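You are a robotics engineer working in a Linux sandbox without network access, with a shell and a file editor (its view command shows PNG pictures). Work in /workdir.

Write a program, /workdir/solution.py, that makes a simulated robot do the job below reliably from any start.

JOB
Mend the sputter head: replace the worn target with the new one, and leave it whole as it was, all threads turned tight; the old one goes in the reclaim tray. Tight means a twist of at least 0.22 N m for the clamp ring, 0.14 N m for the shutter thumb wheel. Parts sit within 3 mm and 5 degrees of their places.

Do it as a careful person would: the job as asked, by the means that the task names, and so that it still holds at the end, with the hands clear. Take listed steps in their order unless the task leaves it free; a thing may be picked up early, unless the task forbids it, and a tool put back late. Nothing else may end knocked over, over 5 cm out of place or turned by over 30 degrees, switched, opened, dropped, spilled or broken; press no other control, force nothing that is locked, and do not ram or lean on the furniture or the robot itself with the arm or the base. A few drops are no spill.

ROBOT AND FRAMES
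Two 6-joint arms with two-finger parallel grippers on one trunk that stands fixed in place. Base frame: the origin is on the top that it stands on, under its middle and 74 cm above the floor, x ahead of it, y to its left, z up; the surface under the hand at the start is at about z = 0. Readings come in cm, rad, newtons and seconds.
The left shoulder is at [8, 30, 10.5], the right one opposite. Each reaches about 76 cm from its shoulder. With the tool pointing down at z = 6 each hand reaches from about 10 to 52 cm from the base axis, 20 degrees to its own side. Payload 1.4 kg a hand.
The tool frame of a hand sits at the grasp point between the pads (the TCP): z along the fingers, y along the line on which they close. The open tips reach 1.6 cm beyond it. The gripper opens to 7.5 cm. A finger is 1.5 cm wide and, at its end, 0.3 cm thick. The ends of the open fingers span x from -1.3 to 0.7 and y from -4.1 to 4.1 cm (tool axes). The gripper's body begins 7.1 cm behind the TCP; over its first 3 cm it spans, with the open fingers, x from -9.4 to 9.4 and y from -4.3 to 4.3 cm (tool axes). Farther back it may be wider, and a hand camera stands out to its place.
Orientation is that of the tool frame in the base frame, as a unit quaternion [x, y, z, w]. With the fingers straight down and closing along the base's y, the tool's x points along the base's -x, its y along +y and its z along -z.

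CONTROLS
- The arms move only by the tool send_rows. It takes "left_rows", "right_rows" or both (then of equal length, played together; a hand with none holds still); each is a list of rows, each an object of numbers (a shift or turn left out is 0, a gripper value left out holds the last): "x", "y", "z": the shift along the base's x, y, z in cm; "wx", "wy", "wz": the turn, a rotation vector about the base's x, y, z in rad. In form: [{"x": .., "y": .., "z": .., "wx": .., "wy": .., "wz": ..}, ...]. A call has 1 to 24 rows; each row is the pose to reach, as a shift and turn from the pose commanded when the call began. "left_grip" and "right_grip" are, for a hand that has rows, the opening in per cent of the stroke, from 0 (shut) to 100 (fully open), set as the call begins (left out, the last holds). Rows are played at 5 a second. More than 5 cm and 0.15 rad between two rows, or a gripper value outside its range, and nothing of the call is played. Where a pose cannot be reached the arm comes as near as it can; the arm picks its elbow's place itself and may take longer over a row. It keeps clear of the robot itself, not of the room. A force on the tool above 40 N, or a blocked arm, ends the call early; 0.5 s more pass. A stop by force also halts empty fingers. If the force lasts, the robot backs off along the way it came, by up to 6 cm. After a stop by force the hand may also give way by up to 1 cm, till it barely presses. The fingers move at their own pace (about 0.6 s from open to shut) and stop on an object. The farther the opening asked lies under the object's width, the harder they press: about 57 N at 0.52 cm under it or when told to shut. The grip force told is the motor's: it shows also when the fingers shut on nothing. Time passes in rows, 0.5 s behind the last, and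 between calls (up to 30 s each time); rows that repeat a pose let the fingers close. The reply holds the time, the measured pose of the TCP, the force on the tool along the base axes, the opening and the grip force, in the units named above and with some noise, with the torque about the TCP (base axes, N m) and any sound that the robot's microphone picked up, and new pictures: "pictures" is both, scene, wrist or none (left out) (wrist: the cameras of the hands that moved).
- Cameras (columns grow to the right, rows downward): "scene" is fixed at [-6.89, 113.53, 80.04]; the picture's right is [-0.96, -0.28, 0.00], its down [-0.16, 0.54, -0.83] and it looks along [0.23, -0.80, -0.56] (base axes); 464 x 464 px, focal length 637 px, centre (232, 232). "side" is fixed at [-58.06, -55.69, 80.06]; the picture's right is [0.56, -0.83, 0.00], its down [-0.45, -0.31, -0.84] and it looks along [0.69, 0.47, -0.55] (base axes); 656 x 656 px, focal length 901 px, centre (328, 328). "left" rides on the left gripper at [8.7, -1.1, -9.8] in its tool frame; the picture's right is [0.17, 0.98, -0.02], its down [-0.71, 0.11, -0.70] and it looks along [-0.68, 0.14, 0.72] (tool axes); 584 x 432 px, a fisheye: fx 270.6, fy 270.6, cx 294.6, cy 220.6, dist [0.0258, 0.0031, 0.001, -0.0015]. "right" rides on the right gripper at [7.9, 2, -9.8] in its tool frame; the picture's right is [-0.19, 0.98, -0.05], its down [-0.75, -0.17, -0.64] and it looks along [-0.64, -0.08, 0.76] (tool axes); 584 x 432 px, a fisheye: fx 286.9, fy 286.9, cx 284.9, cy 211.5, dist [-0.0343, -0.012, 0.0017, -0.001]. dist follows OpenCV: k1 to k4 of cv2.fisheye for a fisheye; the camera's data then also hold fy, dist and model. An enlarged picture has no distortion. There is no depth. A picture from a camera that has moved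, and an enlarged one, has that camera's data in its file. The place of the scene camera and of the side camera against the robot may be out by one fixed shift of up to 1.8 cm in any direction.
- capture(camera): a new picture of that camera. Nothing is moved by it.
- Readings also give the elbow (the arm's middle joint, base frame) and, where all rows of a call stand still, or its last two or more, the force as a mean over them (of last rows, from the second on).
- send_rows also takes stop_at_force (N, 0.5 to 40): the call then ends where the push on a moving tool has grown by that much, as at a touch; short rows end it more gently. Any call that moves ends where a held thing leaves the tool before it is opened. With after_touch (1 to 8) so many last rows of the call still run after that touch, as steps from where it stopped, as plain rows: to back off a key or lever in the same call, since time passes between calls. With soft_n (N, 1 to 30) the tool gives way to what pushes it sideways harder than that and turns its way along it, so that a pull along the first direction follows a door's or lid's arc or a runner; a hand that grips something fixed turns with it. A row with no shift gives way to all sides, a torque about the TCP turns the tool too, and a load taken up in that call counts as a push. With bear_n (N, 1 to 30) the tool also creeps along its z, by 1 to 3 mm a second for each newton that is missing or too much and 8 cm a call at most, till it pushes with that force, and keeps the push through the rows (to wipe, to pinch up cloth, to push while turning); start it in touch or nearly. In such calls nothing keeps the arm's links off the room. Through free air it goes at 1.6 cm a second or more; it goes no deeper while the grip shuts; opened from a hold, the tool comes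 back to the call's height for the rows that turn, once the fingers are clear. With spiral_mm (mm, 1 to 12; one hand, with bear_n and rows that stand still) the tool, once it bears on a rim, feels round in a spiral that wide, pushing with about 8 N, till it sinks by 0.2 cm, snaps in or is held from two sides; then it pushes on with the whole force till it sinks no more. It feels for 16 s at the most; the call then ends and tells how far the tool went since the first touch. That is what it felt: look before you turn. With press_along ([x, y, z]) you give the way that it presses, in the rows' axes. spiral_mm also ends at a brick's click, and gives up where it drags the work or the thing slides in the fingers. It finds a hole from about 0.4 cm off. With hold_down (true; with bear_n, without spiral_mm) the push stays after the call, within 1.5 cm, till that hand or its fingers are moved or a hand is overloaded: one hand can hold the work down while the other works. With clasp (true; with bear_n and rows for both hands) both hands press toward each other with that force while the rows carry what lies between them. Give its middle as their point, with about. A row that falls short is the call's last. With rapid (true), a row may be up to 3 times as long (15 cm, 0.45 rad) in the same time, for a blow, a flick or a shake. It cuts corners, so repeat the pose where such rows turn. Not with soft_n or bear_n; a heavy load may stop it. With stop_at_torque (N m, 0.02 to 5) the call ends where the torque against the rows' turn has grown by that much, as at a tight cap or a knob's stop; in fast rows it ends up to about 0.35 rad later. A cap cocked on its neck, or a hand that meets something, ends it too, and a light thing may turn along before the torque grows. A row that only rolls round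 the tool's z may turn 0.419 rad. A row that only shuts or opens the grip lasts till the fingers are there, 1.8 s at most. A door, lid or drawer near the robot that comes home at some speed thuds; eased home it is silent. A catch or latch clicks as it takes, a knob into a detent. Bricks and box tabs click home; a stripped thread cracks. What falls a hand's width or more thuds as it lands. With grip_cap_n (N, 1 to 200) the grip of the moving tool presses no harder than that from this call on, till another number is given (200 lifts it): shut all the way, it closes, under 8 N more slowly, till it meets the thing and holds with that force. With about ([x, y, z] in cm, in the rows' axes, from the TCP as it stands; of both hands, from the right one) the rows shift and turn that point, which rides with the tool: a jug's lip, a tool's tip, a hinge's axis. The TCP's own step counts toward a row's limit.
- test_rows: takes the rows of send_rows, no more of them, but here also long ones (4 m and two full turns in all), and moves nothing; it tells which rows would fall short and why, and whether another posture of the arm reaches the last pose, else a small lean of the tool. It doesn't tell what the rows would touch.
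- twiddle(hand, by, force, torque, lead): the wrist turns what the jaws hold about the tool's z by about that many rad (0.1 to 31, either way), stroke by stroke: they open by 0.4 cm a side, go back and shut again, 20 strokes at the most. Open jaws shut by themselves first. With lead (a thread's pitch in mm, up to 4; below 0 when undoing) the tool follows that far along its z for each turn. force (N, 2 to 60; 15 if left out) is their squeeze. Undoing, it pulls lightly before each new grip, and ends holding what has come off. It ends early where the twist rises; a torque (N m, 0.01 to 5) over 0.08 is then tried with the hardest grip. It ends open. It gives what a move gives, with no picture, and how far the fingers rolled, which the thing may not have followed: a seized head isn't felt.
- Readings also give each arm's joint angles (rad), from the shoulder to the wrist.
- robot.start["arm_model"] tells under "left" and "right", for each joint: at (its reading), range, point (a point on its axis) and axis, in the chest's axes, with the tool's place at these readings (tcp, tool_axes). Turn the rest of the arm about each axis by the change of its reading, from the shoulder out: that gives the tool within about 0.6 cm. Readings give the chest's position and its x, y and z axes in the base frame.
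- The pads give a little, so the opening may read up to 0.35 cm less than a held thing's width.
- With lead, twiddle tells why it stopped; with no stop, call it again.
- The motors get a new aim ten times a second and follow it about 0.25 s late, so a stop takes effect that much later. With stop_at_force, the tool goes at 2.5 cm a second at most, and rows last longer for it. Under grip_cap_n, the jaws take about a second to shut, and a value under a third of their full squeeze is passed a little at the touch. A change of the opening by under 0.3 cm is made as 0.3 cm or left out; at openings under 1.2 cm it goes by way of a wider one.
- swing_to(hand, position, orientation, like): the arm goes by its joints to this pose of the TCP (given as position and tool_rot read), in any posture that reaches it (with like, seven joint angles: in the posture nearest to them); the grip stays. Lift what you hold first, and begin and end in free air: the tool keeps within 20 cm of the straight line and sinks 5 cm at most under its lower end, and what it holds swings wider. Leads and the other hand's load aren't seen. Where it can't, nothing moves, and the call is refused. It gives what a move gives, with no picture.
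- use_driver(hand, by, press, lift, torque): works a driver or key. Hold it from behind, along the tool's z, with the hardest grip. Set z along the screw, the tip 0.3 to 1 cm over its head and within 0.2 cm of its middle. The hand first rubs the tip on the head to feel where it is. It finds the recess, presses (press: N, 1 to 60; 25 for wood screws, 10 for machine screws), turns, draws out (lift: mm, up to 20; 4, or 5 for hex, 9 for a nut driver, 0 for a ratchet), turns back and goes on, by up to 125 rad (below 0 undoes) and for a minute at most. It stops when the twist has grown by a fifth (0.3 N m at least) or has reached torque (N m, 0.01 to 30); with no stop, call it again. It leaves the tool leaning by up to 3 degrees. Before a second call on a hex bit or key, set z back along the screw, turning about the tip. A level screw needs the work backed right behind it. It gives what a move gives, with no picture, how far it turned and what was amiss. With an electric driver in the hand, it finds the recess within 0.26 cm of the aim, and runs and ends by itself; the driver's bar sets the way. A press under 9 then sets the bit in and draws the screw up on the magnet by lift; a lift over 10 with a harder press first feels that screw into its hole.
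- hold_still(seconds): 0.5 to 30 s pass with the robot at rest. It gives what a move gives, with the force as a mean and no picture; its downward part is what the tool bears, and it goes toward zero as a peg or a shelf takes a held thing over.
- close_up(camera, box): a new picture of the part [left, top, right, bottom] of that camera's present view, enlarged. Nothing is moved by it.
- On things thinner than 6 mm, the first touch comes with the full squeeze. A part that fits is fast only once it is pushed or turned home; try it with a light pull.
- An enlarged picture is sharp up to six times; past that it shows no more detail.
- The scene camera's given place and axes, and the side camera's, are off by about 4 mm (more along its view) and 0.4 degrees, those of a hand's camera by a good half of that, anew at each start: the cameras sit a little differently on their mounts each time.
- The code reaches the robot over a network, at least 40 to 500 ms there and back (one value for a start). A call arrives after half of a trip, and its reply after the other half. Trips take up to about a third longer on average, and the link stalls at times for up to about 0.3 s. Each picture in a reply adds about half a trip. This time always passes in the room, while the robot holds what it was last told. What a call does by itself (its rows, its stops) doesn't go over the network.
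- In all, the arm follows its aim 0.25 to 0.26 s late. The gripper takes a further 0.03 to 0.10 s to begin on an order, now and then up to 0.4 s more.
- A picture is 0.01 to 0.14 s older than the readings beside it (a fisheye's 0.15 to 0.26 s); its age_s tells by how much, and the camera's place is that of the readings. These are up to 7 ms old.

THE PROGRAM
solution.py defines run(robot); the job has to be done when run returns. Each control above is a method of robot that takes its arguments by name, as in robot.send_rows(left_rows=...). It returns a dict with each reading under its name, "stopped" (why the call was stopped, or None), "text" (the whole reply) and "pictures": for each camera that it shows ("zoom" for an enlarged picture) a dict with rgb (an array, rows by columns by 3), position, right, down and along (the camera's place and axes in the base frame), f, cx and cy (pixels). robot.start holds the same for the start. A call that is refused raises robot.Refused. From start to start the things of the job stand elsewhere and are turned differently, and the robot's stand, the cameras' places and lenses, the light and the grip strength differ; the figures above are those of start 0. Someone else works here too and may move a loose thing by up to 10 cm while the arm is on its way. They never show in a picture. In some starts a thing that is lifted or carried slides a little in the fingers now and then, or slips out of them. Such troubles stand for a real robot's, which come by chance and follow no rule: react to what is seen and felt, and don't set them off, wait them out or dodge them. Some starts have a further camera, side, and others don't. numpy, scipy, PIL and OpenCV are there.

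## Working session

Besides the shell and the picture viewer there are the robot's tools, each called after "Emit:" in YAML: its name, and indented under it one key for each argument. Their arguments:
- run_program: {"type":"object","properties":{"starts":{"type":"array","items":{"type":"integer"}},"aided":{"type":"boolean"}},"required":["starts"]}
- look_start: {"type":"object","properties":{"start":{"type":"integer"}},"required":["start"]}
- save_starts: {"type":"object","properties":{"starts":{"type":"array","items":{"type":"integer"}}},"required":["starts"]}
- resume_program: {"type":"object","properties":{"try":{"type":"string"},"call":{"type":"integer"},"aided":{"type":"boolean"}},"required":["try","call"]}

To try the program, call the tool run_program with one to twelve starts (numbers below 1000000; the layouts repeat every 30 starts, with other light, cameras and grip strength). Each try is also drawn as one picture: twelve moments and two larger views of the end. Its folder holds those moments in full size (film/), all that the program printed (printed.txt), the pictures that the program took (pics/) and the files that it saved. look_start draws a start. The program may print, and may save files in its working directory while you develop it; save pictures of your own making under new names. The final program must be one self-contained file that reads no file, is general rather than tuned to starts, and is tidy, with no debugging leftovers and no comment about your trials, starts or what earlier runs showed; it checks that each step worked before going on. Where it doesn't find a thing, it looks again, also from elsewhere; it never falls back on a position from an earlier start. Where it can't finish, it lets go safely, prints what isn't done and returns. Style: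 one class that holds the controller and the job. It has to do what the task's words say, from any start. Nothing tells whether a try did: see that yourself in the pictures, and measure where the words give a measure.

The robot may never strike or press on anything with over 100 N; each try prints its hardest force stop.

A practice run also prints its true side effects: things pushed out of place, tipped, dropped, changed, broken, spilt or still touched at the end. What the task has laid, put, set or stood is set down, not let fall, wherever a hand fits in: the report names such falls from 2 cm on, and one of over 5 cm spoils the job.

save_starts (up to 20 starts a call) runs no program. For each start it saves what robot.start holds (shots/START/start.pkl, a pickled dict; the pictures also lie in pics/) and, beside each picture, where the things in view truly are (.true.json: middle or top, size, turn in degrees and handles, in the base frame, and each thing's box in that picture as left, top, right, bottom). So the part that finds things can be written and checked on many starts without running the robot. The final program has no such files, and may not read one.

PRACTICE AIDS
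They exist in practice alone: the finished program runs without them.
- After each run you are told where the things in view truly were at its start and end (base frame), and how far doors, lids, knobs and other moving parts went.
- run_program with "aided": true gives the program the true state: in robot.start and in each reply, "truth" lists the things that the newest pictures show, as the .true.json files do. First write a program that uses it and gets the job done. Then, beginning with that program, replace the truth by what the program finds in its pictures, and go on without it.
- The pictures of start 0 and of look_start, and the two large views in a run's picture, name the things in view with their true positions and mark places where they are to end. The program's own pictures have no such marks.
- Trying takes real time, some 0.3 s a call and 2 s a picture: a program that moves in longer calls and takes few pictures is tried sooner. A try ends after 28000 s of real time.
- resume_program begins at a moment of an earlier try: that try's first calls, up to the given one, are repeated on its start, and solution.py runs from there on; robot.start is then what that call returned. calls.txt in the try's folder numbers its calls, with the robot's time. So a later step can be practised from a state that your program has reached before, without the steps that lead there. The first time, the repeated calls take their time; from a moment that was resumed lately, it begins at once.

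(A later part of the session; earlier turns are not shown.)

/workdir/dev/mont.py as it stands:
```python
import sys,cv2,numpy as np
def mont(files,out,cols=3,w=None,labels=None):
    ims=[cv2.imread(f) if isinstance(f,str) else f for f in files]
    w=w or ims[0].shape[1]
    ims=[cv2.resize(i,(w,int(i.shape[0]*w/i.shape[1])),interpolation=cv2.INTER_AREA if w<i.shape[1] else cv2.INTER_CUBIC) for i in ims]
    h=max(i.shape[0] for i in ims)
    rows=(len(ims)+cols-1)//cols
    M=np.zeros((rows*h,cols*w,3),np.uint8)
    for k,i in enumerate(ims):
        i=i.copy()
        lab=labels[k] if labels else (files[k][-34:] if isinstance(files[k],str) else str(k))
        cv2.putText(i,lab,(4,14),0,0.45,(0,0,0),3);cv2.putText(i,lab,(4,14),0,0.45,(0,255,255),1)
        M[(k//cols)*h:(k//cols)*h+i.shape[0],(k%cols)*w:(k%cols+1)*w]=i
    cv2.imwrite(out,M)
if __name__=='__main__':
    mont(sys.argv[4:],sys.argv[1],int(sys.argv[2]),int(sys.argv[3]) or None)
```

Emit:
run_program:
  starts: [143,154,155,158,159,161,162,166,168,169,170,178]
  aided: true

```text
start 143: the program ran to its end; ended at 772 s after 535 calls; force stops 0; side effects: none; picture: runs/027_start143/film.png
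truly, at the start (base frame, cm): head flange middle [17.9, 10.3, 6.2], turned -98.0 degrees; new target middle [23.8, 34.2, 1.2], turned -69.0 degrees; aperture ring middle [17.9, 10.3, 7.3], turned -98.0 degrees; shutter middle [17.6, 7.9, 9.3], turned -98.0 degrees; friction collar middle [17.0, 4.0, 10.7], turned -98.0 degrees; cathode shield middle [17.9, 10.3, 4.2], turned -98.0 degrees; shutter thumb wheel middle [17.0, 3.9, 11.9], turned -98.0 degrees; spu scrap top [27.5, -16.3, 0.1], turned -107.0 degrees; orange duster middle [38.9, -35.6, 1.8], its own corners [[37.9, -33.6, -0.2], [37.6, -44.5, 0.0], [33.7, -29.4, 0.9], [41.6, -25.4, -0.2]], 18% lying open; reclaim tray middle [27.5, -16.3, 0.9], turned -107.0 degrees; spares board middle [20.3, 33.0, 0.1], turned -114.0 degrees; leaflet middle [48.1, -2.6, 12.1], turned -96.0 degrees; jar lid middle [66.3, -19.8, 8.1], turned 38.0 degrees; sample jar middle [66.3, -19.8, 4.1], turned 38.0 degrees
truly, at the end (base frame, cm): head flange middle [17.9, 10.3, 6.2], turned -98.0 degrees; new target middle [17.9, 10.3, 5.3], turned -143.0 degrees; aperture ring middle [18.0, 10.3, 7.3], turned -98.0 degrees; shutter middle [17.6, 7.9, 9.3], turned -99.0 degrees; friction collar middle [17.0, 4.0, 10.7], turned -100.0 degrees; clamp ring middle [17.9, 10.3, 5.2], turned 136.0 degrees; cathode shield middle [17.9, 10.3, 4.2], turned -98.0 degrees; shutter thumb wheel middle [17.0, 3.9, 11.9], turned 124.0 degrees; worn target middle [26.8, -15.9, 0.8], turned -135.0 degrees; spu scrap top [27.3, -16.3, 0.1], turned -107.0 degrees; spares board middle [20.4, 33.0, 0.1], turned -114.0 degrees; orange duster middle [38.9, -35.6, 1.8], its own corners [[37.9, -33.6, -0.2], [37.6, -44.5, 0.0], [33.7, -29.4,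 0.9], [41.6, -25.4, -0.2]], 18% lying open; reclaim tray middle [27.3, -16.3, 0.9], turned -107.0 degrees; leaflet middle [48.1, -2.6, 12.1], turned -96.0 degrees
Setback: the shield is stuck.
at 152
DONE 772.2

start 154: the program ran to its end; ended at 778 s after 531 calls; force stops 0; side effects: none; picture: runs/027_start154/film.png
truly, at the start (base frame, cm): head flange middle [26.8, 19.6, 5.0], turned -108.0 degrees; new target middle [16.5, 42.2, 0.4], turned -44.0 degrees; aperture ring middle [26.8, 19.6, 6.0], turned -108.0 degrees; shutter middle [26.1, 17.5, 7.8], turned -108.0 degrees; friction collar middle [25.0, 14.0, 9.1], turned -108.0 degrees; cathode shield middle [26.8, 19.6, 3.1], turned -108.0 degrees; shutter thumb wheel middle [25.0, 14.0, 10.2], turned -108.0 degrees; spu scrap top [25.9, -14.0, -0.6], turned -104.0 degrees; orange duster middle [43.1, -22.0, 1.1], its own corners [[41.9, -20.1, -0.9], [43.1, -31.0, -0.7], [37.2, -16.5, 0.2], [44.5, -11.5, -0.9]], 18% lying open; leaflet middle [49.9, 13.4, 11.4], turned -92.0 degrees; reclaim tray middle [25.9, -14.0, 0.2], turned -104.0 degrees; spares board middle [21.0, 41.0, -0.6], turned -94.0 degrees; code reader book-in key middle [76.3, 24.8, 1.9], slid to -0.0 (shut 0.0, open 0.3); jar lid middle [68.2, 3.2, 7.1], turned 25.0 degrees; sample jar middle [68.2, 3.2, 3.2], turned 25.0 degrees
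truly, at the end (base frame, cm): head flange middle [26.7, 19.6, 5.0], turned -109.0 degrees; aperture ring middle [26.7, 19.5, 6.0], turned -1.0 degrees; shutter middle [26.0, 17.5, 7.8], turned -109.0 degrees; friction collar middle [24.8, 14.1, 9.1], turned -94.0 degrees; cathode shield middle [26.7, 19.6, 3.1], turned 0.0 degrees; shutter thumb wheel middle [24.8, 14.0, 10.2], turned 92.0 degrees; worn target middle [25.6, -13.5, 0.0], turned -148.0 degrees; spu scrap top [25.9, -14.0, -0.6], turned -104.0 degrees; spares board middle [21.0, 41.0, -0.6], turned -94.0 degrees; reclaim tray middle [25.9, -14.0, 0.2], turned -104.0 degrees; orange duster middle [43.1, -22.0, 1.1], its own corners [[41.9, -20.1, -0.9], [43.1, -31.0, -0.7], [37.2, -16.5, 0.2], [44.5, -11.5, -0.9]], 18% lying open; leaflet middle [49.9, 13.4, 11.4], turned -92.0 degrees
truly, parts that move: code reader book-in key slides from 0 (shut) to 3 (open) mm: -0 at the start, -0 to -0 on the way, -0 at the end
DONE 778.3

start 155: the program ran to its end; ended at 872 s after 520 calls; force stops 0; side effects: none; picture: runs/027_start155/film.png
truly, at the start (base frame, cm): head flange middle [28.8, 12.2, 5.8], turned -154.0 degrees; new target middle [35.9, 35.4, 1.1], turned -65.0 degrees; aperture ring middle [28.8, 12.2, 6.8], turned -154.0 degrees; shutter middle [26.7, 11.2, 8.7], turned -154.0 degrees; friction collar middle [23.4, 9.6, 10.0], turned -154.0 degrees; cathode shield middle [28.8, 12.2, 3.8], turned -154.0 degrees; shutter thumb wheel middle [23.4, 9.6, 11.1], turned -154.0 degrees; spu scrap top [17.5, -10.8, 0.0], turned -130.0 degrees; spares board middle [34.9, 39.0, 0.1], turned -125.0 degrees; orange duster middle [22.7, -27.4, 1.8], its own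 corners [[22.7, -25.1, -0.2], [17.7, -34.9, -0.1], [20.8, -19.5, 0.8], [29.6, -19.4, -0.3]], 18% lying open; jar lid middle [59.7, -16.0, 8.2], turned 9.0 degrees; leaflet middle [47.5, 5.6, 12.4], turned -122.0 degrees; sample jar middle [59.7, -16.0, 4.2], turned 9.0 degrees; reclaim tray middle [17.5, -10.8, 0.9], turned -130.0 degrees; sample pouch middle [71.1, -40.5, 0.6]; inbox tray middle [77.0, -44.3, 1.6], turned -33.0 degrees
truly, at the end (base frame, cm): head flange middle [28.7, 12.2, 5.8], turned -154.0 degrees; aperture ring middle [28.7, 12.3, 6.8], turned -158.0 degrees; shutter middle [26.7, 11.2, 8.7], turned -155.0 degrees; friction collar middle [23.3, 9.7, 10.0], turned -133.0 degrees; cathode shield middle [28.7, 12.2, 3.8], turned -158.0 degrees; shutter thumb wheel middle [23.3, 9.6, 11.1], turned 128.0 degrees; worn target middle [17.7, -11.1, 0.7], turned -175.0 degrees; spu scrap top [17.5, -10.8, 0.0], turned -130.0 degrees; orange duster middle [22.7, -27.4, 1.8], its own corners [[22.7, -25.1, -0.2], [17.7, -34.9, -0.1], [20.8, -19.5, 0.8], [29.6, -19.4, -0.3]], 18% lying open; spares board middle [34.9, 39.0, 0.1], turned -125.0 degrees; reclaim tray middle [17.5, -10.8, 0.9], turned -130.0 degrees; leaflet middle [47.5, 5.6, 12.4], turned -122.0 degrees; jar lid middle [59.7, -16.0, 8.2], turned 9.0 degrees
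DONE 871.9

start 158: the program ran to its end; ended at 899 s after 547 calls; force stops 0; side effects: none; picture: runs/027_start158/film.png
truly, at the start (base frame, cm): head flange middle [28.0, -1.7, 6.8], turned -47.0 degrees; new target middle [17.9, 31.3, 1.5], turned 81.0 degrees; aperture ring middle [28.0, -1.7, 7.9], turned -47.0 degrees; shutter middle [29.7, -3.5, 10.0], turned -47.0 degrees; friction collar middle [32.5, -6.5, 11.4], turned -47.0 degrees; cathode shield middle [28.0, -1.7, 4.6], turned -47.0 degrees; shutter thumb wheel middle [32.5, -6.6, 12.7], turned -47.0 degrees; spu scrap top [32.1, -25.1, 0.4], turned -65.0 degrees; orange duster middle [49.9, -29.5, 2.1], its own corners [[48.4, -27.8, 0.1], [51.1, -38.4, 0.3], [43.3, -24.9, 1.1], [49.7, -18.9, 0.1]], 18% lying open; reclaim tray middle [32.1, -25.1, 1.2], turned -65.0 degrees; spares board middle [20.5, 30.6, 0.4], turned -67.0 degrees; leaflet middle [47.8, 9.6, 12.6], turned -82.0 degrees; jar lid middle [76.2, -3.4, 8.2], turned 61.0 degrees
truly, at the end (base frame, cm): head flange middle [28.0, -1.7, 6.8], turned -47.0 degrees; new target middle [27.9, -1.7, 5.8], turned -101.0 degrees; aperture ring middle [28.0, -1.7, 7.9], turned -38.0 degrees; shutter middle [29.7, -3.5, 10.0], turned -48.0 degrees; friction collar middle [32.4, -6.6, 11.4], turned -47.0 degrees; cathode shield middle [28.0, -1.7, 4.6], turned -38.0 degrees; shutter thumb wheel middle [32.5, -6.6, 12.7], turned -121.0 degrees; worn target middle [31.8, -25.7, 1.1], turned -90.0 degrees; spu scrap top [32.1, -25.1, 0.4], turned -65.0 degrees; spares board middle [20.5, 30.6, 0.4], turned -67.0 degrees; reclaim tray middle [32.1, -25.1, 1.2], turned -65.0 degrees; orange duster middle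 [49.9, -29.5, 2.1], its own corners [[48.4, -27.8, 0.1], [51.1, -38.4, 0.3], [43.3, -24.9, 1.1], [49.7, -18.9, 0.1]], 18% lying open; leaflet middle [47.8, 9.6, 12.6], turned -82.0 degrees
DONE 898.6

start 159: the program ran to its end; ended at 790 s after 526 calls; force stops 0; side effects: none; picture: runs/027_start159/film.png
truly, at the start (base frame, cm): head flange middle [24.1, 10.8, 5.1], turned -111.0 degrees; new target middle [14.6, 47.4, 0.6], turned -70.0 degrees; aperture ring middle [24.1, 10.8, 6.1], turned -111.0 degrees; shutter middle [23.3, 8.7, 8.0], turned -111.0 degrees; friction collar middle [22.0, 5.3, 9.2], turned -111.0 degrees; cathode shield middle [24.1, 10.8, 3.2], turned -111.0 degrees; shutter thumb wheel middle [22.0, 5.3, 10.4], turned -111.0 degrees; spu scrap top [26.1, -15.9, -0.5], turned -61.0 degrees; leaflet middle [41.8, 20.2, 11.6], turned -78.0 degrees; orange duster middle [46.4, -16.1, 1.3], its own corners [[44.9, -14.4, -0.7], [47.9, -25.0, -0.6], [39.7, -11.6, 0.3], [46.0, -5.5, -0.8]], 18% lying open; reclaim tray middle [26.1, -15.9, 0.4], turned -61.0 degrees; spares board middle [13.1, 46.9, -0.4], turned -57.0 degrees; jar lid middle [66.8, 17.9, 7.2], turned 1.0 degrees; sample jar middle [66.8, 17.9, 3.4], turned 1.0 degrees; code reader book-in key middle [71.2, 35.6, 2.1], slid to -0.0 (shut 0.0, open 0.3)
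truly, at the end (base frame, cm): head flange middle [24.0, 10.8, 5.1], turned -111.0 degrees; new target middle [24.0, 10.8, 4.3], turned 154.0 degrees; aperture ring middle [24.0, 10.7, 6.1], turned -132.0 degrees; shutter middle [23.3, 8.7, 8.0], turned -112.0 degrees; friction collar middle [21.9, 5.3, 9.2], turned -116.0 degrees; clamp ring middle [24.0, 10.8, 4.2], turned -36.0 degrees; cathode shield middle [24.0, 10.8, 3.2], turned -132.0 degrees; shutter thumb wheel middle [22.0, 5.3, 10.4], turned -172.0 degrees; worn target middle [26.6, -15.9, 0.2], turned -114.0 degrees; spu scrap top [26.1, -15.9, -0.5], turned -61.0 degrees; spares board middle [13.1, 46.9, -0.4], turned -57.0 degrees; leaflet middle [41.8, 20.2, 11.6], turned -78.0 degrees; reclaim tray middle [26.1, -15.9, 0.4], turned -61.0 degrees; orange duster middle [46.4, -16.1, 1.3], its own corners [[44.9, -14.4, -0.7], [47.9, -25.0, -0.6], [39.7, -11.6, 0.3], [46.0, -5.5, -0.8]], 18% lying open
truly, parts that move: code reader book-in key slides from 0 (shut) to 3 (open) mm: -0 at the start, -0 to -0 on the way, -0 at the end
DONE 789.7

start 161: the program ran to its end; ended at 840 s after 535 calls; force stops 0; side effects: none; picture: runs/027_start161/film.png
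truly, at the start (base frame, cm): head flange middle [23.5, 6.3, 5.8], turned -100.0 degrees; new target middle [23.2, 35.7, 0.8], turned -12.0 degrees; aperture ring middle [23.5, 6.3, 6.9], turned -100.0 degrees; shutter middle [23.1, 4.0, 8.9], turned -100.0 degrees; friction collar middle [22.5, 0.1, 10.3], turned -100.0 degrees; cathode shield middle [23.5, 6.3, 3.8], turned -100.0 degrees; shutter thumb wheel middle [22.4, 0.1, 11.5], turned -100.0 degrees; spu scrap top [21.3, -19.0, -0.3], turned -101.0 degrees; orange duster middle [41.1, -25.1, 1.5], its own corners [[39.9, -23.2, -0.5], [40.9, -34.1, -0.4], [35.3, -19.4, 0.5], [42.6, -14.6, -0.6]], 18% lying open; spares board middle [25.5, 40.0, -0.3], turned -101.0 degrees; leaflet middle [47.4, 18.2, 12.1], turned -94.0 degrees; reclaim tray middle [21.3, -19.0, 0.6], turned -101.0 degrees; jar lid middle [74.0, -1.5, 8.4], turned 24.0 degrees
truly, at the end (base frame, cm): head flange middle [23.5, 6.3, 5.8], turned -100.0 degrees; new target middle [23.5, 6.4, 4.9], turned -97.0 degrees; aperture ring middle [23.5, 6.3, 6.9], turned -115.0 degrees; shutter middle [23.1, 4.0, 8.9], turned -101.0 degrees; friction collar middle [22.4, 0.1, 10.3], turned -88.0 degrees; cathode shield middle [23.5, 6.3, 3.8], turned -115.0 degrees; shutter thumb wheel middle [22.4, 0.1, 11.5], turned 117.0 degrees; worn target middle [21.1, -19.1, 0.4], turned -135.0 degrees; spu scrap top [21.3, -19.0, -0.3], turned -101.0 degrees; spares board middle [25.5, 40.0, -0.3], turned -101.0 degrees; reclaim tray middle [21.3, -19.0, 0.6], turned -101.0 degrees; orange duster middle [41.1, -25.1, 1.5], its own corners [[39.9, -23.2, -0.5], [40.9, -34.1, -0.4], [35.3, -19.4, 0.5], [42.6, -14.6, -0.6]], 18% lying open; leaflet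 middle [47.4, 18.2, 12.1], turned -94.0 degrees
Setback: the shutter isn't where it was.
at 383
DONE 839.6

start 162: the program ran to its end; ended at 640 s after 307 calls; force stops 0; side effects: none; picture: runs/027_start162/film.png
truly, at the start (base frame, cm): head flange middle [22.7, 11.3, 5.1], turned -45.0 degrees; new target middle [28.2, 45.4, 0.7], turned -120.0 degrees; aperture ring middle [22.7, 11.3, 6.1], turned -45.0 degrees; shutter middle [24.2, 9.8, 7.9], turned -45.0 degrees; friction collar middle [26.8, 7.3, 9.2], turned -45.0 degrees; cathode shield middle [22.7, 11.3, 3.3], turned -45.0 degrees; shutter thumb wheel middle [26.8, 7.2, 10.3], turned -45.0 degrees; spu scrap top [17.8, -12.9, -0.4], turned -115.0 degrees; leaflet middle [48.8, 24.9, 12.2], turned -102.0 degrees; orange duster middle [38.4, -20.9, 1.4], its own corners [[37.5, -18.9, -0.6], [36.8, -29.8, -0.5], [33.6, -14.5, 0.4], [41.5, -10.9, -0.6]], 18% lying open; spares board middle [30.0, 46.4, -0.3], turned -113.0 degrees; reclaim tray middle [17.8, -12.9, 0.4], turned -115.0 degrees; code reader book-in key middle [79.2, 19.3, 2.2], slid to -0.0 (shut 0.0, open 0.3); jar lid middle [71.8, -2.0, 7.3], turned 62.0 degrees; sample jar middle [71.8, -2.0, 3.5], turned 62.0 degrees
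truly, at the end (base frame, cm): head flange middle [22.7, 11.3, 5.1], turned -45.0 degrees; new target middle [28.2, 45.4, 0.7], turned -120.0 degrees; aperture ring middle [15.9, 47.9, 4.8], turned 61.0 degrees; shutter middle [24.3, 30.2, 0.0], turned 0.0 degrees; friction collar middle [12.0, 2.5, -0.3], turned -73.0 degrees; clamp ring middle [19.8, 37.9, 0.2], turned -105.0 degrees; cathode shield middle [16.0, 47.9, 2.0], turned 62.0 degrees; shutter thumb wheel middle [30.0, 24.4, -0.1], turned -177.0 degrees; worn target middle [20.8, 5.2, 2.1], turned -84.0 degrees; spu scrap top [17.8, -12.9, -0.4], turned -115.0 degrees; reclaim tray middle [17.8, -12.9, 0.4], turned -115.0 degrees; spares board middle [30.0, 46.4, -0.3], turned -113.0 degrees; leaflet middle [48.8, 24.9, 12.2], turned -102.0 degrees; orange duster middle [38.4, -20.9, 1.4], its own corners [[37.5, -18.9, -0.6], [36.8, -29.8, -0.5], [33.6, -14.5, 0.4], [41.5, -10.9, -0.6]], 18% lying open
truly, parts that move: code reader book-in key slides from 0 (shut) to 3 (open) mm: -0 at the start, -0 to -0 on the way, -0 at the end
Setback: stopped in row 7 (left hand): the held thing left the tool; the commanded pose is now the measured one.
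at 211
Setback: the worn target isn't where it was.
at 225
Setback: the worn target isn't where it was.
at 240
Setback: the worn target isn't where it was.
at 266
Setback: the worn target isn't where it was.
at 293
Setback: the worn target isn't where it was.
FAILED no luck with the worn target 307

start 166: the program ran to its end; ended at 743 s after 513 calls; force stops 0; side effects: none; picture: runs/027_start166/film.png
truly, at the start (base frame, cm): head flange middle [30.3, 16.8, 5.7], turned -70.0 degrees; new target middle [29.9, 40.3, 0.7], turned -152.0 degrees; aperture ring middle [30.3, 16.8, 6.8], turned -70.0 degrees; shutter middle [31.1, 14.6, 8.8], turned -70.0 degrees; friction collar middle [32.4, 11.0, 10.1], turned -70.0 degrees; cathode shield middle [30.3, 16.8, 3.7], turned -70.0 degrees; shutter thumb wheel middle [32.4, 10.9, 11.3], turned -70.0 degrees; spu scrap top [26.2, -12.1, -0.3], turned -69.0 degrees; orange duster middle [39.9, -30.1, 1.4], its own corners [[39.0, -28.0, -0.5], [38.3, -38.9, -0.4], [35.0, -23.6, 0.5], [43.0, -20.0, -0.6]], 18% lying open; spares board middle [28.7, 36.8, -0.3], turned -96.0 degrees; leaflet middle [50.6, 7.4, 11.7], turned -101.0 degrees; reclaim tray middle [26.2, -12.1, 0.6], turned -69.0 degrees; jar lid middle [77.6, -10.5, 8.1], turned 20.0 degrees; sample jar middle [77.6, -10.5, 3.9], turned 20.0 degrees
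truly, at the end (base frame, cm): head flange middle [30.3, 16.8, 5.7], turned -71.0 degrees; new target middle [30.3, 16.9, 4.8], turned -171.0 degrees; aperture ring middle [30.3, 16.8, 6.8], turned -69.0 degrees; shutter middle [31.1, 14.6, 8.8], turned -71.0 degrees; friction collar middle [32.3, 10.9, 10.1], turned -54.0 degrees; clamp ring middle [30.3, 16.8, 4.7], turned 87.0 degrees; cathode shield middle [30.3, 16.8, 3.7], turned -69.0 degrees; shutter thumb wheel middle [32.4, 10.9, 11.3], turned -20.0 degrees; worn target middle [26.2, -12.2, 0.4], turned -136.0 degrees; spu scrap top [26.2, -12.1, -0.3], turned -69.0 degrees; spares board middle [28.7, 36.8, -0.3], turned -96.0 degrees; orange duster middle [39.9, -30.1, 1.4], its own corners [[39.0, -28.0, -0.5], [38.3, -38.9, -0.4], [35.0, -23.6, 0.5], [43.0, -20.0, -0.6]], 18% lying open; reclaim tray middle [26.2, -12.1, 0.6], turned -69.0 degrees; leaflet middle [50.6, 7.4, 11.7], turned -101.0 degrees
DONE 742.9

start 168: the program ran to its end; ended at 929 s after 507 calls; force stops 0; side effects: none; picture: runs/027_start168/film.png
truly, at the start (base frame, cm): head flange middle [37.5, -27.2, 6.4], turned 4.0 degrees; new target middle [12.1, -11.3, 0.4], turned 160.0 degrees; aperture ring middle [37.5, -27.2, 7.5], turned 4.0 degrees; shutter middle [40.0, -27.1, 9.6], turned 4.0 degrees; friction collar middle [43.9, -26.8, 11.0], turned 5.0 degrees; cathode shield middle [37.5, -27.2, 4.3], turned 4.0 degrees; shutter thumb wheel middle [44.0, -26.7, 12.2], turned 4.0 degrees; spu scrap top [53.2, -36.5, 0.2], turned -23.0 degrees; reclaim tray middle [53.2, -36.5, 1.0], turned -23.0 degrees; code reader book-in key middle [60.8, 28.9, 2.7], slid to -0.0 (shut 0.0, open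 0.3); code reader cord middle [38.3, 56.7, 6.8]; code reader book-out key middle [65.2, 35.6, 2.7], slid to -0.0 (shut 0.0, open 0.3); leaflet middle [48.9, 1.4, 12.1], turned -30.0 degrees; spares board middle [14.4, -4.0, 0.2], turned 143.0 degrees; jar lid middle [77.1, 15.6, 8.0], turned 93.0 degrees; sample jar middle [77.1, 15.6, 4.1], turned 93.0 degrees
truly, at the end (base frame, cm): head flange middle [37.5, -27.2, 6.4], turned 4.0 degrees; aperture ring middle [37.5, -27.2, 7.5], turned 4.0 degrees; shutter middle [39.9, -27.0, 9.6], turned 3.0 degrees; friction collar middle [44.0, -26.8, 11.0], turned 0.0 degrees; cathode shield middle [37.5, -27.2, 4.3], turned 5.0 degrees; shutter thumb wheel middle [44.0, -26.8, 12.2], turned 98.0 degrees; worn target middle [53.3, -36.6, 0.8], turned -10.0 degrees; spu scrap top [53.2, -36.5, 0.2], turned -23.0 degrees; reclaim tray middle [53.2, -36.5, 1.0], turned -23.0 degrees; spares board middle [14.4, -4.0, 0.2], turned 143.0 degrees; code reader book-in key middle [60.8, 28.9, 2.7], slid to -0.0 (shut 0.0, open 0.3); leaflet middle [48.9, 1.4, 12.1], turned -30.0 degrees
truly, parts that move: code reader book-in key slides from 0 (shut) to 3 (open) mm: -0 at the start, -0 to -0 on the way, -0 at the end; code reader book-out key slides from 0 (shut) to 3 (open) mm: -0 at the start, -0 to -0 on the way, -0 at the end
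DONE 928.9

start 169: the program ran to its end; ended at 813 s after 559 calls; force stops 0; side effects: none; picture: runs/027_start169/film.png
truly, at the start (base frame, cm): head flange middle [22.0, 12.5, 6.4], turned -80.0 degrees; new target middle [16.0, 42.0, 1.1], turned 145.0 degrees; aperture ring middle [22.0, 12.5, 7.5], turned -80.0 degrees; shutter middle [22.5, 10.1, 9.6], turned -80.0 degrees; friction collar middle [23.3, 6.0, 11.1], turned -79.0 degrees; cathode shield middle [22.0, 12.5, 4.2], turned -80.0 degrees; shutter thumb wheel middle [23.3, 6.0, 12.3], turned -80.0 degrees; spu scrap top [28.2, -11.7, -0.1], turned -110.0 degrees; leaflet middle [48.6, 22.1, 12.5], turned -81.0 degrees; orange duster middle [47.2, -22.5, 1.7], its own corners [[45.8, -20.8, -0.3], [47.9, -31.5, -0.2], [40.9, -17.5, 0.7], [47.7, -12.0, -0.4]], 18% lying open; reclaim tray middle [28.2, -11.7, 0.7], turned -110.0 degrees; spares board middle [20.9, 38.3, 0.0], turned -81.0 degrees; jar lid middle [69.6, 10.5, 8.7], turned -23.0 degrees; sample jar middle [69.6, 10.5, 4.4], turned -23.0 degrees; code reader book-in key middle [76.4, 26.8, 2.5], slid to -0.0 (shut 0.0, open 0.3)
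truly, at the end (base frame, cm): head flange middle [22.0, 12.5, 6.4], turned -80.0 degrees; new target middle [22.1, 12.6, 5.4], turned 2.0 degrees; aperture ring middle [22.0, 12.5, 7.5], turned -106.0 degrees; shutter middle [22.6, 10.1, 9.6], turned -81.0 degrees; friction collar middle [23.2, 6.0, 11.1], turned -89.0 degrees; clamp ring middle [22.0, 12.5, 5.3], turned -116.0 degrees; cathode shield middle [22.0, 12.5, 4.2], turned -106.0 degrees; shutter thumb wheel middle [23.3, 6.0, 12.3], turned 73.0 degrees; worn target middle [28.2, -11.8, 0.6], turned -74.0 degrees; spu scrap top [28.2, -11.7, -0.1], turned -110.0 degrees; spares board middle [20.9, 38.3, 0.0], turned -81.0 degrees; leaflet middle [48.6, 22.1, 12.5], turned -81.0 degrees; reclaim tray middle [28.2, -11.7, 0.7], turned -110.0 degrees; orange duster middle [47.2, -22.5, 1.7], its own corners [[45.8, -20.8, -0.3], [47.9, -31.5, -0.2], [40.9, -17.5, 0.7], [47.7, -12.0, -0.4]], 18% lying open
truly, parts that move: code reader book-in key slides from 0 (shut) to 3 (open) mm: -0 at the start, -0 to -0 on the way, -0 at the end
DONE 812.8

start 170: the program ran to its end; ended at 790 s after 524 calls; force stops 0; side effects: none; picture: runs/027_start170/film.png
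truly, at the start (base frame, cm): head flange middle [26.0, 11.0, 5.4], turned -100.0 degrees; new target middle [32.9, 39.3, 0.8], turned 75.0 degrees; aperture ring middle [26.0, 11.0, 6.4], turned -100.0 degrees; shutter middle [25.7, 8.8, 8.2], turned -100.0 degrees; friction collar middle [25.0, 5.3, 9.5], turned -100.0 degrees; cathode shield middle [26.0, 11.0, 3.5], turned -100.0 degrees; shutter thumb wheel middle [25.0, 5.2, 10.6], turned -100.0 degrees; spu scrap top [23.2, -9.0, -0.2], turned -92.0 degrees; orange duster middle [38.7, -23.4, 1.5], its own corners [[37.9, -21.3, -0.5], [36.8, -32.2, -0.3], [34.1, -16.8, 0.5], [42.1, -13.4, -0.5]], 18% lying open; spares board middle [32.8, 42.8, -0.2], turned -95.0 degrees; leaflet middle [47.6, 7.7, 11.9], turned -101.0 degrees; reclaim tray middle [23.2, -9.0, 0.6], turned -92.0 degrees; jar lid middle [68.9, -9.9, 8.3], turned 35.0 degrees; sample jar middle [68.9, -9.9, 4.0], turned 35.0 degrees; code reader book-in key middle [80.7, 15.6, 2.3], slid to -0.0 (shut 0.0, open 0.3)
truly, at the end (base frame, cm): head flange middle [26.0, 11.0, 5.4], turned -100.0 degrees; new target middle [26.1, 11.0, 4.6], turned 35.0 degrees; aperture ring middle [26.0, 11.0, 6.4], turned -99.0 degrees; shutter middle [25.6, 8.8, 8.2], turned -101.0 degrees; friction collar middle [24.9, 5.2, 9.5], turned -81.0 degrees; clamp ring middle [26.0, 11.0, 4.5], turned 165.0 degrees; cathode shield middle [26.0, 11.0, 3.5], turned -99.0 degrees; shutter thumb wheel middle [25.0, 5.2, 10.6], turned -62.0 degrees; worn target middle [23.4, -8.9, 0.4], turned -144.0 degrees; spu scrap top [23.2, -9.0, -0.2], turned -92.0 degrees; spares board middle [32.8, 42.8, -0.2], turned -95.0 degrees; orange duster middle [38.7, -23.4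, 1.5], its own corners [[37.9, -21.3, -0.5], [36.8, -32.2, -0.3], [34.1, -16.8, 0.5], [42.1, -13.4, -0.5]], 18% lying open; reclaim tray middle [23.2, -9.0, 0.6], turned -92.0 degrees; leaflet middle [47.6, 7.7, 11.9], turned -101.0 degrees
truly, parts that move: code reader book-in key slides from 0 (shut) to 3 (open) mm: -0 at the start, -0 to -0 on the way, -0 at the end
Setback: stopped in row 9 (left hand): the held thing left the tool; the commanded pose is now the measured one.
at 257
DONE 790.4

start 178: the program ran to its end; ended at 803 s after 540 calls; force stops 0; side effects: none; picture: runs/027_start178/film.png
truly, at the start (base frame, cm): head flange middle [23.4, -8.2, 6.0], turned -31.0 degrees; new target middle [15.3, 17.1, 1.4], turned -12.0 degrees; aperture ring middle [23.4, -8.2, 7.0], turned -31.0 degrees; shutter middle [25.3, -9.4, 8.8], turned -31.0 degrees; friction collar middle [28.4, -11.2, 10.1], turned -31.0 degrees; cathode shield middle [23.4, -8.2, 4.1], turned -31.0 degrees; shutter thumb wheel middle [28.5, -11.3, 11.2], turned -31.0 degrees; spu scrap top [29.6, -45.7, 0.3], turned -70.0 degrees; reclaim tray middle [29.6, -45.7, 1.2], turned -70.0 degrees; leaflet middle [45.2, -9.9, 13.1], turned -84.0 degrees; spares board middle [18.7, 13.5, 0.3], turned -106.0 degrees; orange duster middle [46.5, -52.4, 2.0], its own corners [[45.1, -50.7, 0.1], [47.2, -61.4, 0.2], [40.2, -47.4, 1.1], [47.0, -41.9, 0.0]], 18% lying open; jar lid middle [69.6, -23.7, 9.0], turned 21.0 degrees; sample jar middle [69.6, -23.7, 4.7], turned 21.0 degrees; code reader cord middle [83.2, 31.8, 6.9]
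truly, at the end (base frame, cm): head flange middle [23.4, -8.3, 6.0], turned -31.0 degrees; new target middle [23.3, -8.2, 5.1], turned -31.0 degrees; aperture ring middle [23.3, -8.3, 7.0], turned -32.0 degrees; shutter middle [25.3, -9.4, 8.8], turned -32.0 degrees; friction collar middle [28.4, -11.3, 10.1], turned -57.0 degrees; cathode shield middle [23.4, -8.3, 4.1], turned -35.0 degrees; shutter thumb wheel middle [28.5, -11.3, 11.2], turned 5.0 degrees; worn target middle [29.2, -45.6, 1.0], turned -117.0 degrees; spu scrap top [29.6, -45.7, 0.3], turned -70.0 degrees; reclaim tray middle [29.6, -45.7, 1.2], turned -70.0 degrees; spares board middle [18.7, 13.5, 0.3], turned -106.0 degrees; orange duster middle [46.5, -52.4, 2.0], its own corners [[45.1, -50.7, 0.1], [47.2, -61.4, 0.2], [40.2, -47.4, 1.1], [47.0, -41.9, 0.0]], 18% lying open; leaflet middle [45.2, -9.9, 13.1], turned -84.0 degrees
DONE 802.7
```

```bash
cd /workdir && awk -F'[# ]' '$2>=200 && $2<=245' runs/027_start162/log.txt | cut -c1-200; sed -n 200,212p runs/027_start162/calls.log | cut -c1-330; ls runs/027_start162/fits | grep jpg | tail -32 | tr '\n' ' '; echo; awk -F'[# ]' '$2>=130 && $2<=175' runs/027_start143/log.txt | cut -c1-200; sed -n 140,156p runs/027_start143/calls.log | cut -c1-300
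```

```text
#202 t=391.5   fit head 0.615 d [ 0.05 -0.1   0.04] [-0.2 -0.1  0.2]
#204 t=394.7   settle 2 [ 0.06 -0.12 -0.01] [-0.  -0.1 -0.3]
#207 t=398.1   settle 3 [-0.01 -0.02 -0.08] [ 0.2  0.2 -0.1]
#210 t=402.5   fit target 0.568 d [-0.01 -0.05  0.08] [-0.1  0.2  0.3]
#210 t=402.5 pick worn target -> left ([22.5, 11.4, 5.9], -44.0, 1, [5.3, 6.5])
#211 t=405.4 RECOVER worn target stopped in row 7 (left hand): the held thing left the tool; the commanded pose is now the measured one
#211 t=405.4 CHECKPOINT recover worn target
#216 t=413.5   fit head 0.565 d [ 0.11  0.06 -0.09] [-0.7 -0.6  0.1]
#216 t=413.5 use left -> left
#218 t=416.3   scan 0.363 174 [12.33  2.15 -0.74] 0.385
#218 t=416.3   fit target 0.357 d [-0.  0. -0.] [-0. -0. -0.]
#218 t=416.3   fit target 0.288 d [-0.05  0.04 -0.23] [-3.6 -1.1  0. ]
#218 t=416.3 use left -> left
#220 t=421.9   scan 0.493 174 [21.16  4.69  1.28] 7.372
#220 t=421.9   fit target 0.492 d [0. 0. 0.] [ 0. -0. -0.]
#220 t=421.9   fit target 0.382 d [ 0.02 -0.16 -0.82] [-1.1 -0.9 -0.2]
#220 t=421.9 use left -> left
#222 t=429.4   scan 0.373 139 [20.91  4.98 -0.22] 3.293
#222 t=429.4   fit target 0.376 d [-0. -0.  0.] [ 0. -0.  0.]
#222 t=429.4   fit target 0.307 d [ 0.19  0.07 -0.2 ] [-1.9  3.6 -0. ]
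#222 t=429.4 find_part left worn target -> True ([20.8, 5.2, 2.1], -84.0, 90, [0.0, 4.2])
#222 t=429.4 plan_grip left worn target -> 1.0 ([20.8, 5.2, 2.1], -84.0, 90, [0.0, 4.2])
#222 t=429.4 plan_grip right worn target -> 1.0 ([20.8, 5.2, 2.1], -84.0, 90, [0.0, 4.2])
#222 t=429.4 use left -> left
#222 t=429.4 plan_grip left worn target -> 1.0 ([20.8, 5.2, 2.1], -84.0, 90, [0.0, 4.2])
#225 t=436.9   fit target 0.114 d [ 0.85 -0.33  0.07] [10.1  2.6  1. ]
#225 t=436.9 RECOVER worn target the worn target isn't where it was
#225 t=436.9 CHECKPOINT recover worn target
#230 t=445.8   fit head 0.576 d [0.07 0.06 0.09] [-0.2  0.   0. ]
#230 t=445.8 use left -> left
#232 t=448.7   scan 0.384 148 [22.45  3.58 -0.58] 7.269
#232 t=448.7   fit target 0.385 d [ 0. -0.  0.] [ 0. -0.  0.]
#232 t=448.7   fit target 0.284 d [-0.07  0.08 -0.28] [-3.4 -1.  -0. ]
#232 t=448.7 use left -> left
#234 t=454.2   scan 0.46 170 [21.32  4.77  1.  ] 6.215
#234 t=454.2   fit target 0.457 d [-0.  0. -0.] [-0. -0. -0.]
#234 t=454.2   fit target 0.384 d [-0.   -0.13 -0.81] [-1.  -1.7  0. ]
#234 t=454.2 use left -> left
#236 t=461.9   scan 0.543 176 [18.37 -6.46  0.48] 35.23
#236 t=461.9   fit target 0.54 d [ 0. -0.  0.] [ 0. -0. -0.]
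#236 t=461.9   fit target 0.33 d [ 0.14  0.13 -0.4 ] [-4.2  2.8 -0.1]
#237 t=461.9   fit target 0.634 d [-0.1   0.06  0.09] [ 5.2 -3.9 -0.4]
#237 t=461.9 find_part left worn target -> True ([20.8, 5.2, 2.1], -84.0, 90, [0.0, 4.2])
#237 t=461.9 plan_grip left worn target -> 1.0 ([20.8, 5.2, 2.1], -84.0, 90, [0.0, 4.2])
#237 t=461.9 plan_grip right worn target -> 0.66 ([20.8, 5.2, 2.1], -84.0, 90, [0.0, 4.2])
#237 t=461.9 use left -> left
#237 t=461.9 plan_grip left worn target -> 1.0 ([20.8, 5.2, 2.1], -84.0, 90, [0.0, 4.2])
#240 t=470.1   fit target 0.133 d [ 0.29 -0.22  0.03] [19.8 -0.6  5.3]
#240 t=470.1 RECOVER worn target the worn target isn't where it was
#240 t=470.1 CHECKPOINT recover worn target
#245 t=479.7   fit head 0.567 d [ 0.1  -0.05 -0.07] [-0.6 -0.6  0. ]
#245 t=479.7 use left -> left
#200 t=386.0 send_rows {'grip_cap_n': 200, 'left_grip': 54.84, 'left_rows': 3} p=[19.28, 37.16, 3.41] F=[0.0, 0.3, -0.7] T=[0.01, -0.01, -0.02] gap=4.08/0.0 q6=0.66 
#201 t=391.5 send_rows {'left_grip': 54.84, 'left_rows': 23} p=[22.42, 11.65, 7.99] F=[-1.1, 1.9, 0.1] T=[0.02, -0.03, 0.04] gap=4.08/0.0 q6=0.005 
#202 t=391.5 close_up {'camera': 'left', 'box': [196, 32, 378, 277]}
#203 t=393.7 send_rows {'left_rows': 3} p=[22.6, 11.08, 6.95] F=[-0.2, 0.7, 0.5] T=[0.02, 0.02, -0.01] gap=4.08/0.0 q6=0.003 
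#204 t=394.7 send_rows {'left_rows': 1} p=[22.59, 11.21, 6.94] F=[0.3, -0.6, 1.0] T=[0.01, 0.02, 0.04] gap=4.08/0.1 q6=-0.005 
#205 t=396.1 send_rows {'left_rows': 3} p=[22.43, 11.43, 5.94] F=[-0.3, -0.4, -0.1] T=[0.05, 0.02, 0.02] gap=4.08/0.0 q6=-0.005 
#206 t=397.1 send_rows {'left_rows': 1} p=[22.41, 11.45, 5.71] F=[0.4, 1.5, -1.1] T=[0.02, 0.0, -0.01] gap=4.08/0.0 q6=0.0 
#207 t=398.1 send_rows {'left_rows': 1} p=[22.56, 11.39, 5.84] F=[-0.2, 0.7, -0.7] T=[0.01, 0.0, -0.02] gap=4.08/0.0 q6=0.0 
#208 t=400.6 send_rows {'grip_cap_n': 30, 'left_grip': 0.0, 'left_rows': 5} p=[22.61, 11.38, 5.83] F=[-0.1, -1.7, 0.2] T=[0.0, 0.02, 0.0] gap=2.96/27.5 q6=-0.002 
#209 t=402.5 send_rows {'left_rows': 5} p=[22.46, 11.53, 7.39] F=[0.2, 0.6, -1.7] T=[0.01, -0.01, -0.05] gap=2.96/28.1 q6=0.0 
#210 t=402.5 close_up {'camera': 'left', 'box': [241, 142, 329, 213]}
#211 t=405.4 send_rows {'left_rows': 12} p=[19.91, 2.87, 13.39] F=[0.3, 0.1, -1.0] T=[-0.01, 0.0, 0.06] gap=0.95/0.1 q6=-0.024 ['heard: thud', 'stopped in row 7 (left hand): the held thing left the tool; the commanded pose is now the measured one']
#212 t=407.7 hold_still {'seconds': 1.5}
0225_target.jpg 0230_head.jpg 0232_target.jpg 0234_target.jpg 0236_target.jpg 0237_target.jpg 0240_target.jpg 0245_head.jpg 0247_target.jpg 0249_target.jpg 0251_target.jpg 0252_target.jpg 0256_head.jpg 0259_head.jpg 0262_head.jpg 0266_target.jpg 0271_head.jpg 0273_target.jpg 0275_target.jpg 0277_target.jpg 0279_target.jpg 0281_target.jpg 0283_target.jpg 0285_target.jpg 0287_target.jpg 0289_target.jpg 0293_target.jpg 0298_head.jpg 0300_target.jpg 0302_target.jpg 0304_target.jpg 0307_target.jpg 
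#131 t=216.0   settle 3 [-0.06 -0.06 -0.06] [-0.1 -0.1 -0.3]
#134 t=221.5   fit shutter 0.688 d [ 0.   -0.03 -0.05] [-2.1 -1.1  0.5]
#134 t=221.5 pick shutter -> left ([17.5, 8.0, 15.0], -98.0, 3, [13.9, 16.1])
#136 t=226.7   fit shutter 0.632 d [0.03 0.07 0.01] [ 0.2 -0.   0.2]
#137 t=228.5   settle 1 [-0.02 -0.01  0.19] [-0.1  0.  -0.3] load-seat [15.35 22.07 -9.08] ([34.1, 29.5, 0.5], -108.0, 0, [-0.3, 1.4])
#139 t=231.1 set_down left -> 
#139 t=231.1 CHECKPOINT step 3 take_off shield flange ([17.9, 10.3, 6.2], -98.0, 0, [-0.3, 12.8])
#139 t=231.1 plan_grip left shield -> 1.0 ([17.9, 10.3, 4.2], -98.0, 0, [1.2, 7.2])
#139 t=231.1 plan_grip right shield -> 1.0 ([17.9, 10.3, 4.2], -98.0, 0, [1.2, 7.2])
#139 t=231.1 use left -> left
#139 t=231.1 plan_grip left shield -> 1.0 ([17.9, 10.3, 4.2], -98.0, 0, [1.2, 7.2])
#141 t=235.0   fit head 0.544 d [-0.02 -0.1   0.  ] [-0.5 -0.2  0.1]
#142 t=236.5   settle 1 [ 0.08 -0.14  0.22] [-0.4 -0.4 -0.2]
#143 t=238.7   settle 1 [-0.05  0.02  0.04] [-0.2 -0.2  0.1]
#149 t=244.3 strain pop True 5 steps ([17.9, 10.3, 5.9], -98.0, 0, [2.9, 9.0]) ([17.9, 10.3, 6.2], -98.0, 0, [-0.3, 12.8])
#151 t=247.3   fit shield 0.203 d [-0.04  0.09  0.6 ] [2.8 2.4 2.1]
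#152 t=247.3   fit shield 0.518 d [-0.11  0.08 -1.81] [0.3 0.9 0.9]
#152 t=247.3 RECOVER shield the shield is stuck
#152 t=247.3 CHECKPOINT recover shield
#157 t=254.9   fit head 0.504 d [ 0.14 -0.07 -0.07] [-0.1 -0.1 -0.1]
#157 t=254.9 use left -> left
#159 t=256.7   scan 0.291 176 [15.14 12.44  0.17] 29.984
#159 t=256.7   fit shield 0.301 d [ 0. -0.  0.] [0. 0. 0.]
#159 t=256.7   fit shield 0.582 d [-0.01  0.04 -0.05] [0.9 0.1 0. ]
#160 t=256.7   fit shield 0.488 d [-0.07  0.05  0.17] [-0.5  0.1  0. ]
#160 t=256.7 find_part left shield -> True ([17.9, 10.3, 4.3], -98.0, 0, [1.3, 7.3])
#160 t=256.7 plan_grip left shield -> 1.0 ([17.9, 10.3, 4.3], -98.0, 0, [1.3, 7.3])
#160 t=256.7 plan_grip right shield -> 1.0 ([17.9, 10.3, 4.3], -98.0, 0, [1.3, 7.3])
#160 t=256.7 use left -> left
#160 t=256.7 plan_grip left shield -> 1.0 ([17.9, 10.3, 4.3], -98.0, 0, [1.3, 7.3])
#163 t=262.6   fit head 0.56 d [-0.03 -0.03  0.03] [-0.1  0.1  0.2]
#164 t=264.3   settle 1 [-0.14 -0.09  0.  ] [-0.1  0.  -0.4]
#167 t=268.0   settle 3 [ 0.03  0.14 -0.15] [0.2 0.1 0.5]
#172 t=272.9 strain pop False 4 steps ([17.9, 10.5, 5.5], -98.0, 1, [2.4, 8.5]) ([17.9, 10.3, 6.2], -98.0, 0, [-0.3, 12.8])
#174 t=276.1   fit shield 0.513 d [-0.05  0.08  0.11] [0.4 1.3 1.2]
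#174 t=276.1 pick shield -> left ([17.7, 10.8, 10.7], -98.0, 2, [7.6, 13.8])
#140 t=235.0 send_rows {'left_grip': 92.75, 'left_rows': 16} p=[17.22, 9.69, 11.13] F=[-0.2, 1.3, -0.2] T=[0.02, 0.05, -0.03] gap=6.95/0.1 q6=-0.251 
#141 t=235.0 close_up {'camera': 'left', 'box': [214, 41, 408, 299]}
#142 t=236.5 send_rows {'left_rows': 2} p=[17.37, 9.32, 10.46] F=[1.2, 0.6, 1.6] T=[0.01, 0.03, -0.04] gap=6.95/0.1 q6=-0.248 
#143 t=238.7 send_rows {'left_rows': 8} p=[17.27, 9.46, 6.99] F=[0.3, -0.6, 1.6] T=[0.07, 0.03, -0.01] gap=6.95/0.0 q6=-0.241 
#144 t=240.5 send_rows {'grip_cap_n': 200, 'left_grip': 0.0, 'left_rows': 5} p=[17.31, 9.46, 6.93] F=[0.1, -0.3, 0.7] T=[0.02, -0.02, -0.03] gap=5.81/60.0 q6=-0.243 
#145 t=241.2 send_rows {'grip_cap_n': 200, 'left_rows': 1} p=[17.22, 9.44, 6.99] F=[0.6, 0.2, -5.2] T=[0.05, -0.09, -0.04] gap=5.81/60.0 q6=-0.241 
#146 t=242.0 send_rows {'grip_cap_n': 200, 'left_rows': 1} p=[17.21, 9.45, 7.0] F=[0.5, 0.7, -8.2] T=[-0.05, -0.06, -0.04] gap=5.81/59.7 q6=-0.241 
#147 t=242.8 send_rows {'grip_cap_n': 200, 'left_rows': 1} p=[17.21, 9.48, 7.0] F=[-2.0, 1.5, -10.9] T=[-0.06, -0.6, 0.0] gap=5.81/60.5 q6=-0.241 
#148 t=243.6 send_rows {'grip_cap_n': 200, 'left_rows': 1} p=[17.19, 9.54, 7.02] F=[-1.9, 1.1, -15.4] T=[-0.15, -0.42, -0.02] gap=5.81/60.2 q6=-0.241 
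#149 t=244.3 send_rows {'grip_cap_n': 200, 'left_rows': 1} p=[17.26, 9.43, 8.76] F=[2.3, -4.2, -0.1] T=[-0.07, 0.03, 0.04] gap=5.81/60.0 q6=-0.243 ['heard: pop']
#150 t=247.3 send_rows {'left_rows': 12} p=[17.18, 9.59, 13.23] F=[0.4, 0.3, -2.8] T=[-0.01, 0.01, 0.01] gap=5.76/58.1 q6=-0.241 
#151 t=247.3 close_up {'camera': 'left', 'box': [219, 120, 373, 293]}
#152 t=247.3 close_up {'camera': 'left', 'box': [201, 105, 392, 299]}
#153 t=250.1 hold_still {'seconds': 1.5}
#154 t=251.3 send_rows {'left_grip': 92.72, 'left_rows': 3} p=[17.13, 9.58, 13.26] F=[0.6, 0.4, 0.6] T=[0.03, 0.01, 0.01] gap=6.97/0.2 q6=-0.236 
#155 t=253.1 send_rows {'left_rows': 6} p=[17.11, 9.66, 17.18] F=[-0.9, 1.0, -1.9] T=[-0.05, 0.0, -0.02] gap=6.97/0.0 q6=-0.237 
#156 t=254.9 send_rows {'left_grip': 100.0, 'left_rows': 6} p=[14.82, 13.75, 20.23] F=[0.0, 0.8, -2.3] T=[-0.04, 0.01, -0.02] gap=7.48/0.0 q6=0.042 
```

```bash
cd /workdir && rm -f v/a.jpg && ls runs/027_start162/pics | tail -42 | tr '\n' ' '; python3 dev/mont.py v/a.jpg 3 560 runs/027_start162/fits/02{18,20,22,25}_target.jpg runs/027_start143/fits/015{1,2}_shield.jpg
```

```text
299_zoom.json 299_zoom.png 300_right.json 300_right.png 302_zoom.json 302_zoom.png 303_right.json 303_right.png 306_zoom.json 306_zoom.png 312_zoom.json 312_zoom.png 314_right.json 314_right.png 316_right.json 316_right.png 318_right.json 318_right.png 321_right.json 321_right.png 323_right.json 323_right.png 325_right.json 325_right.png 327_right.json 327_right.png 329_right.json 329_right.png 332_right.json 332_right.png 336_zoom.json 336_zoom.png 341_zoom.json 341_zoom.png 343_right.json 343_right.png 345_right.json 345_right.png 348_right.json 348_right.png 351_zoom.json 351_zoom.png 
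```

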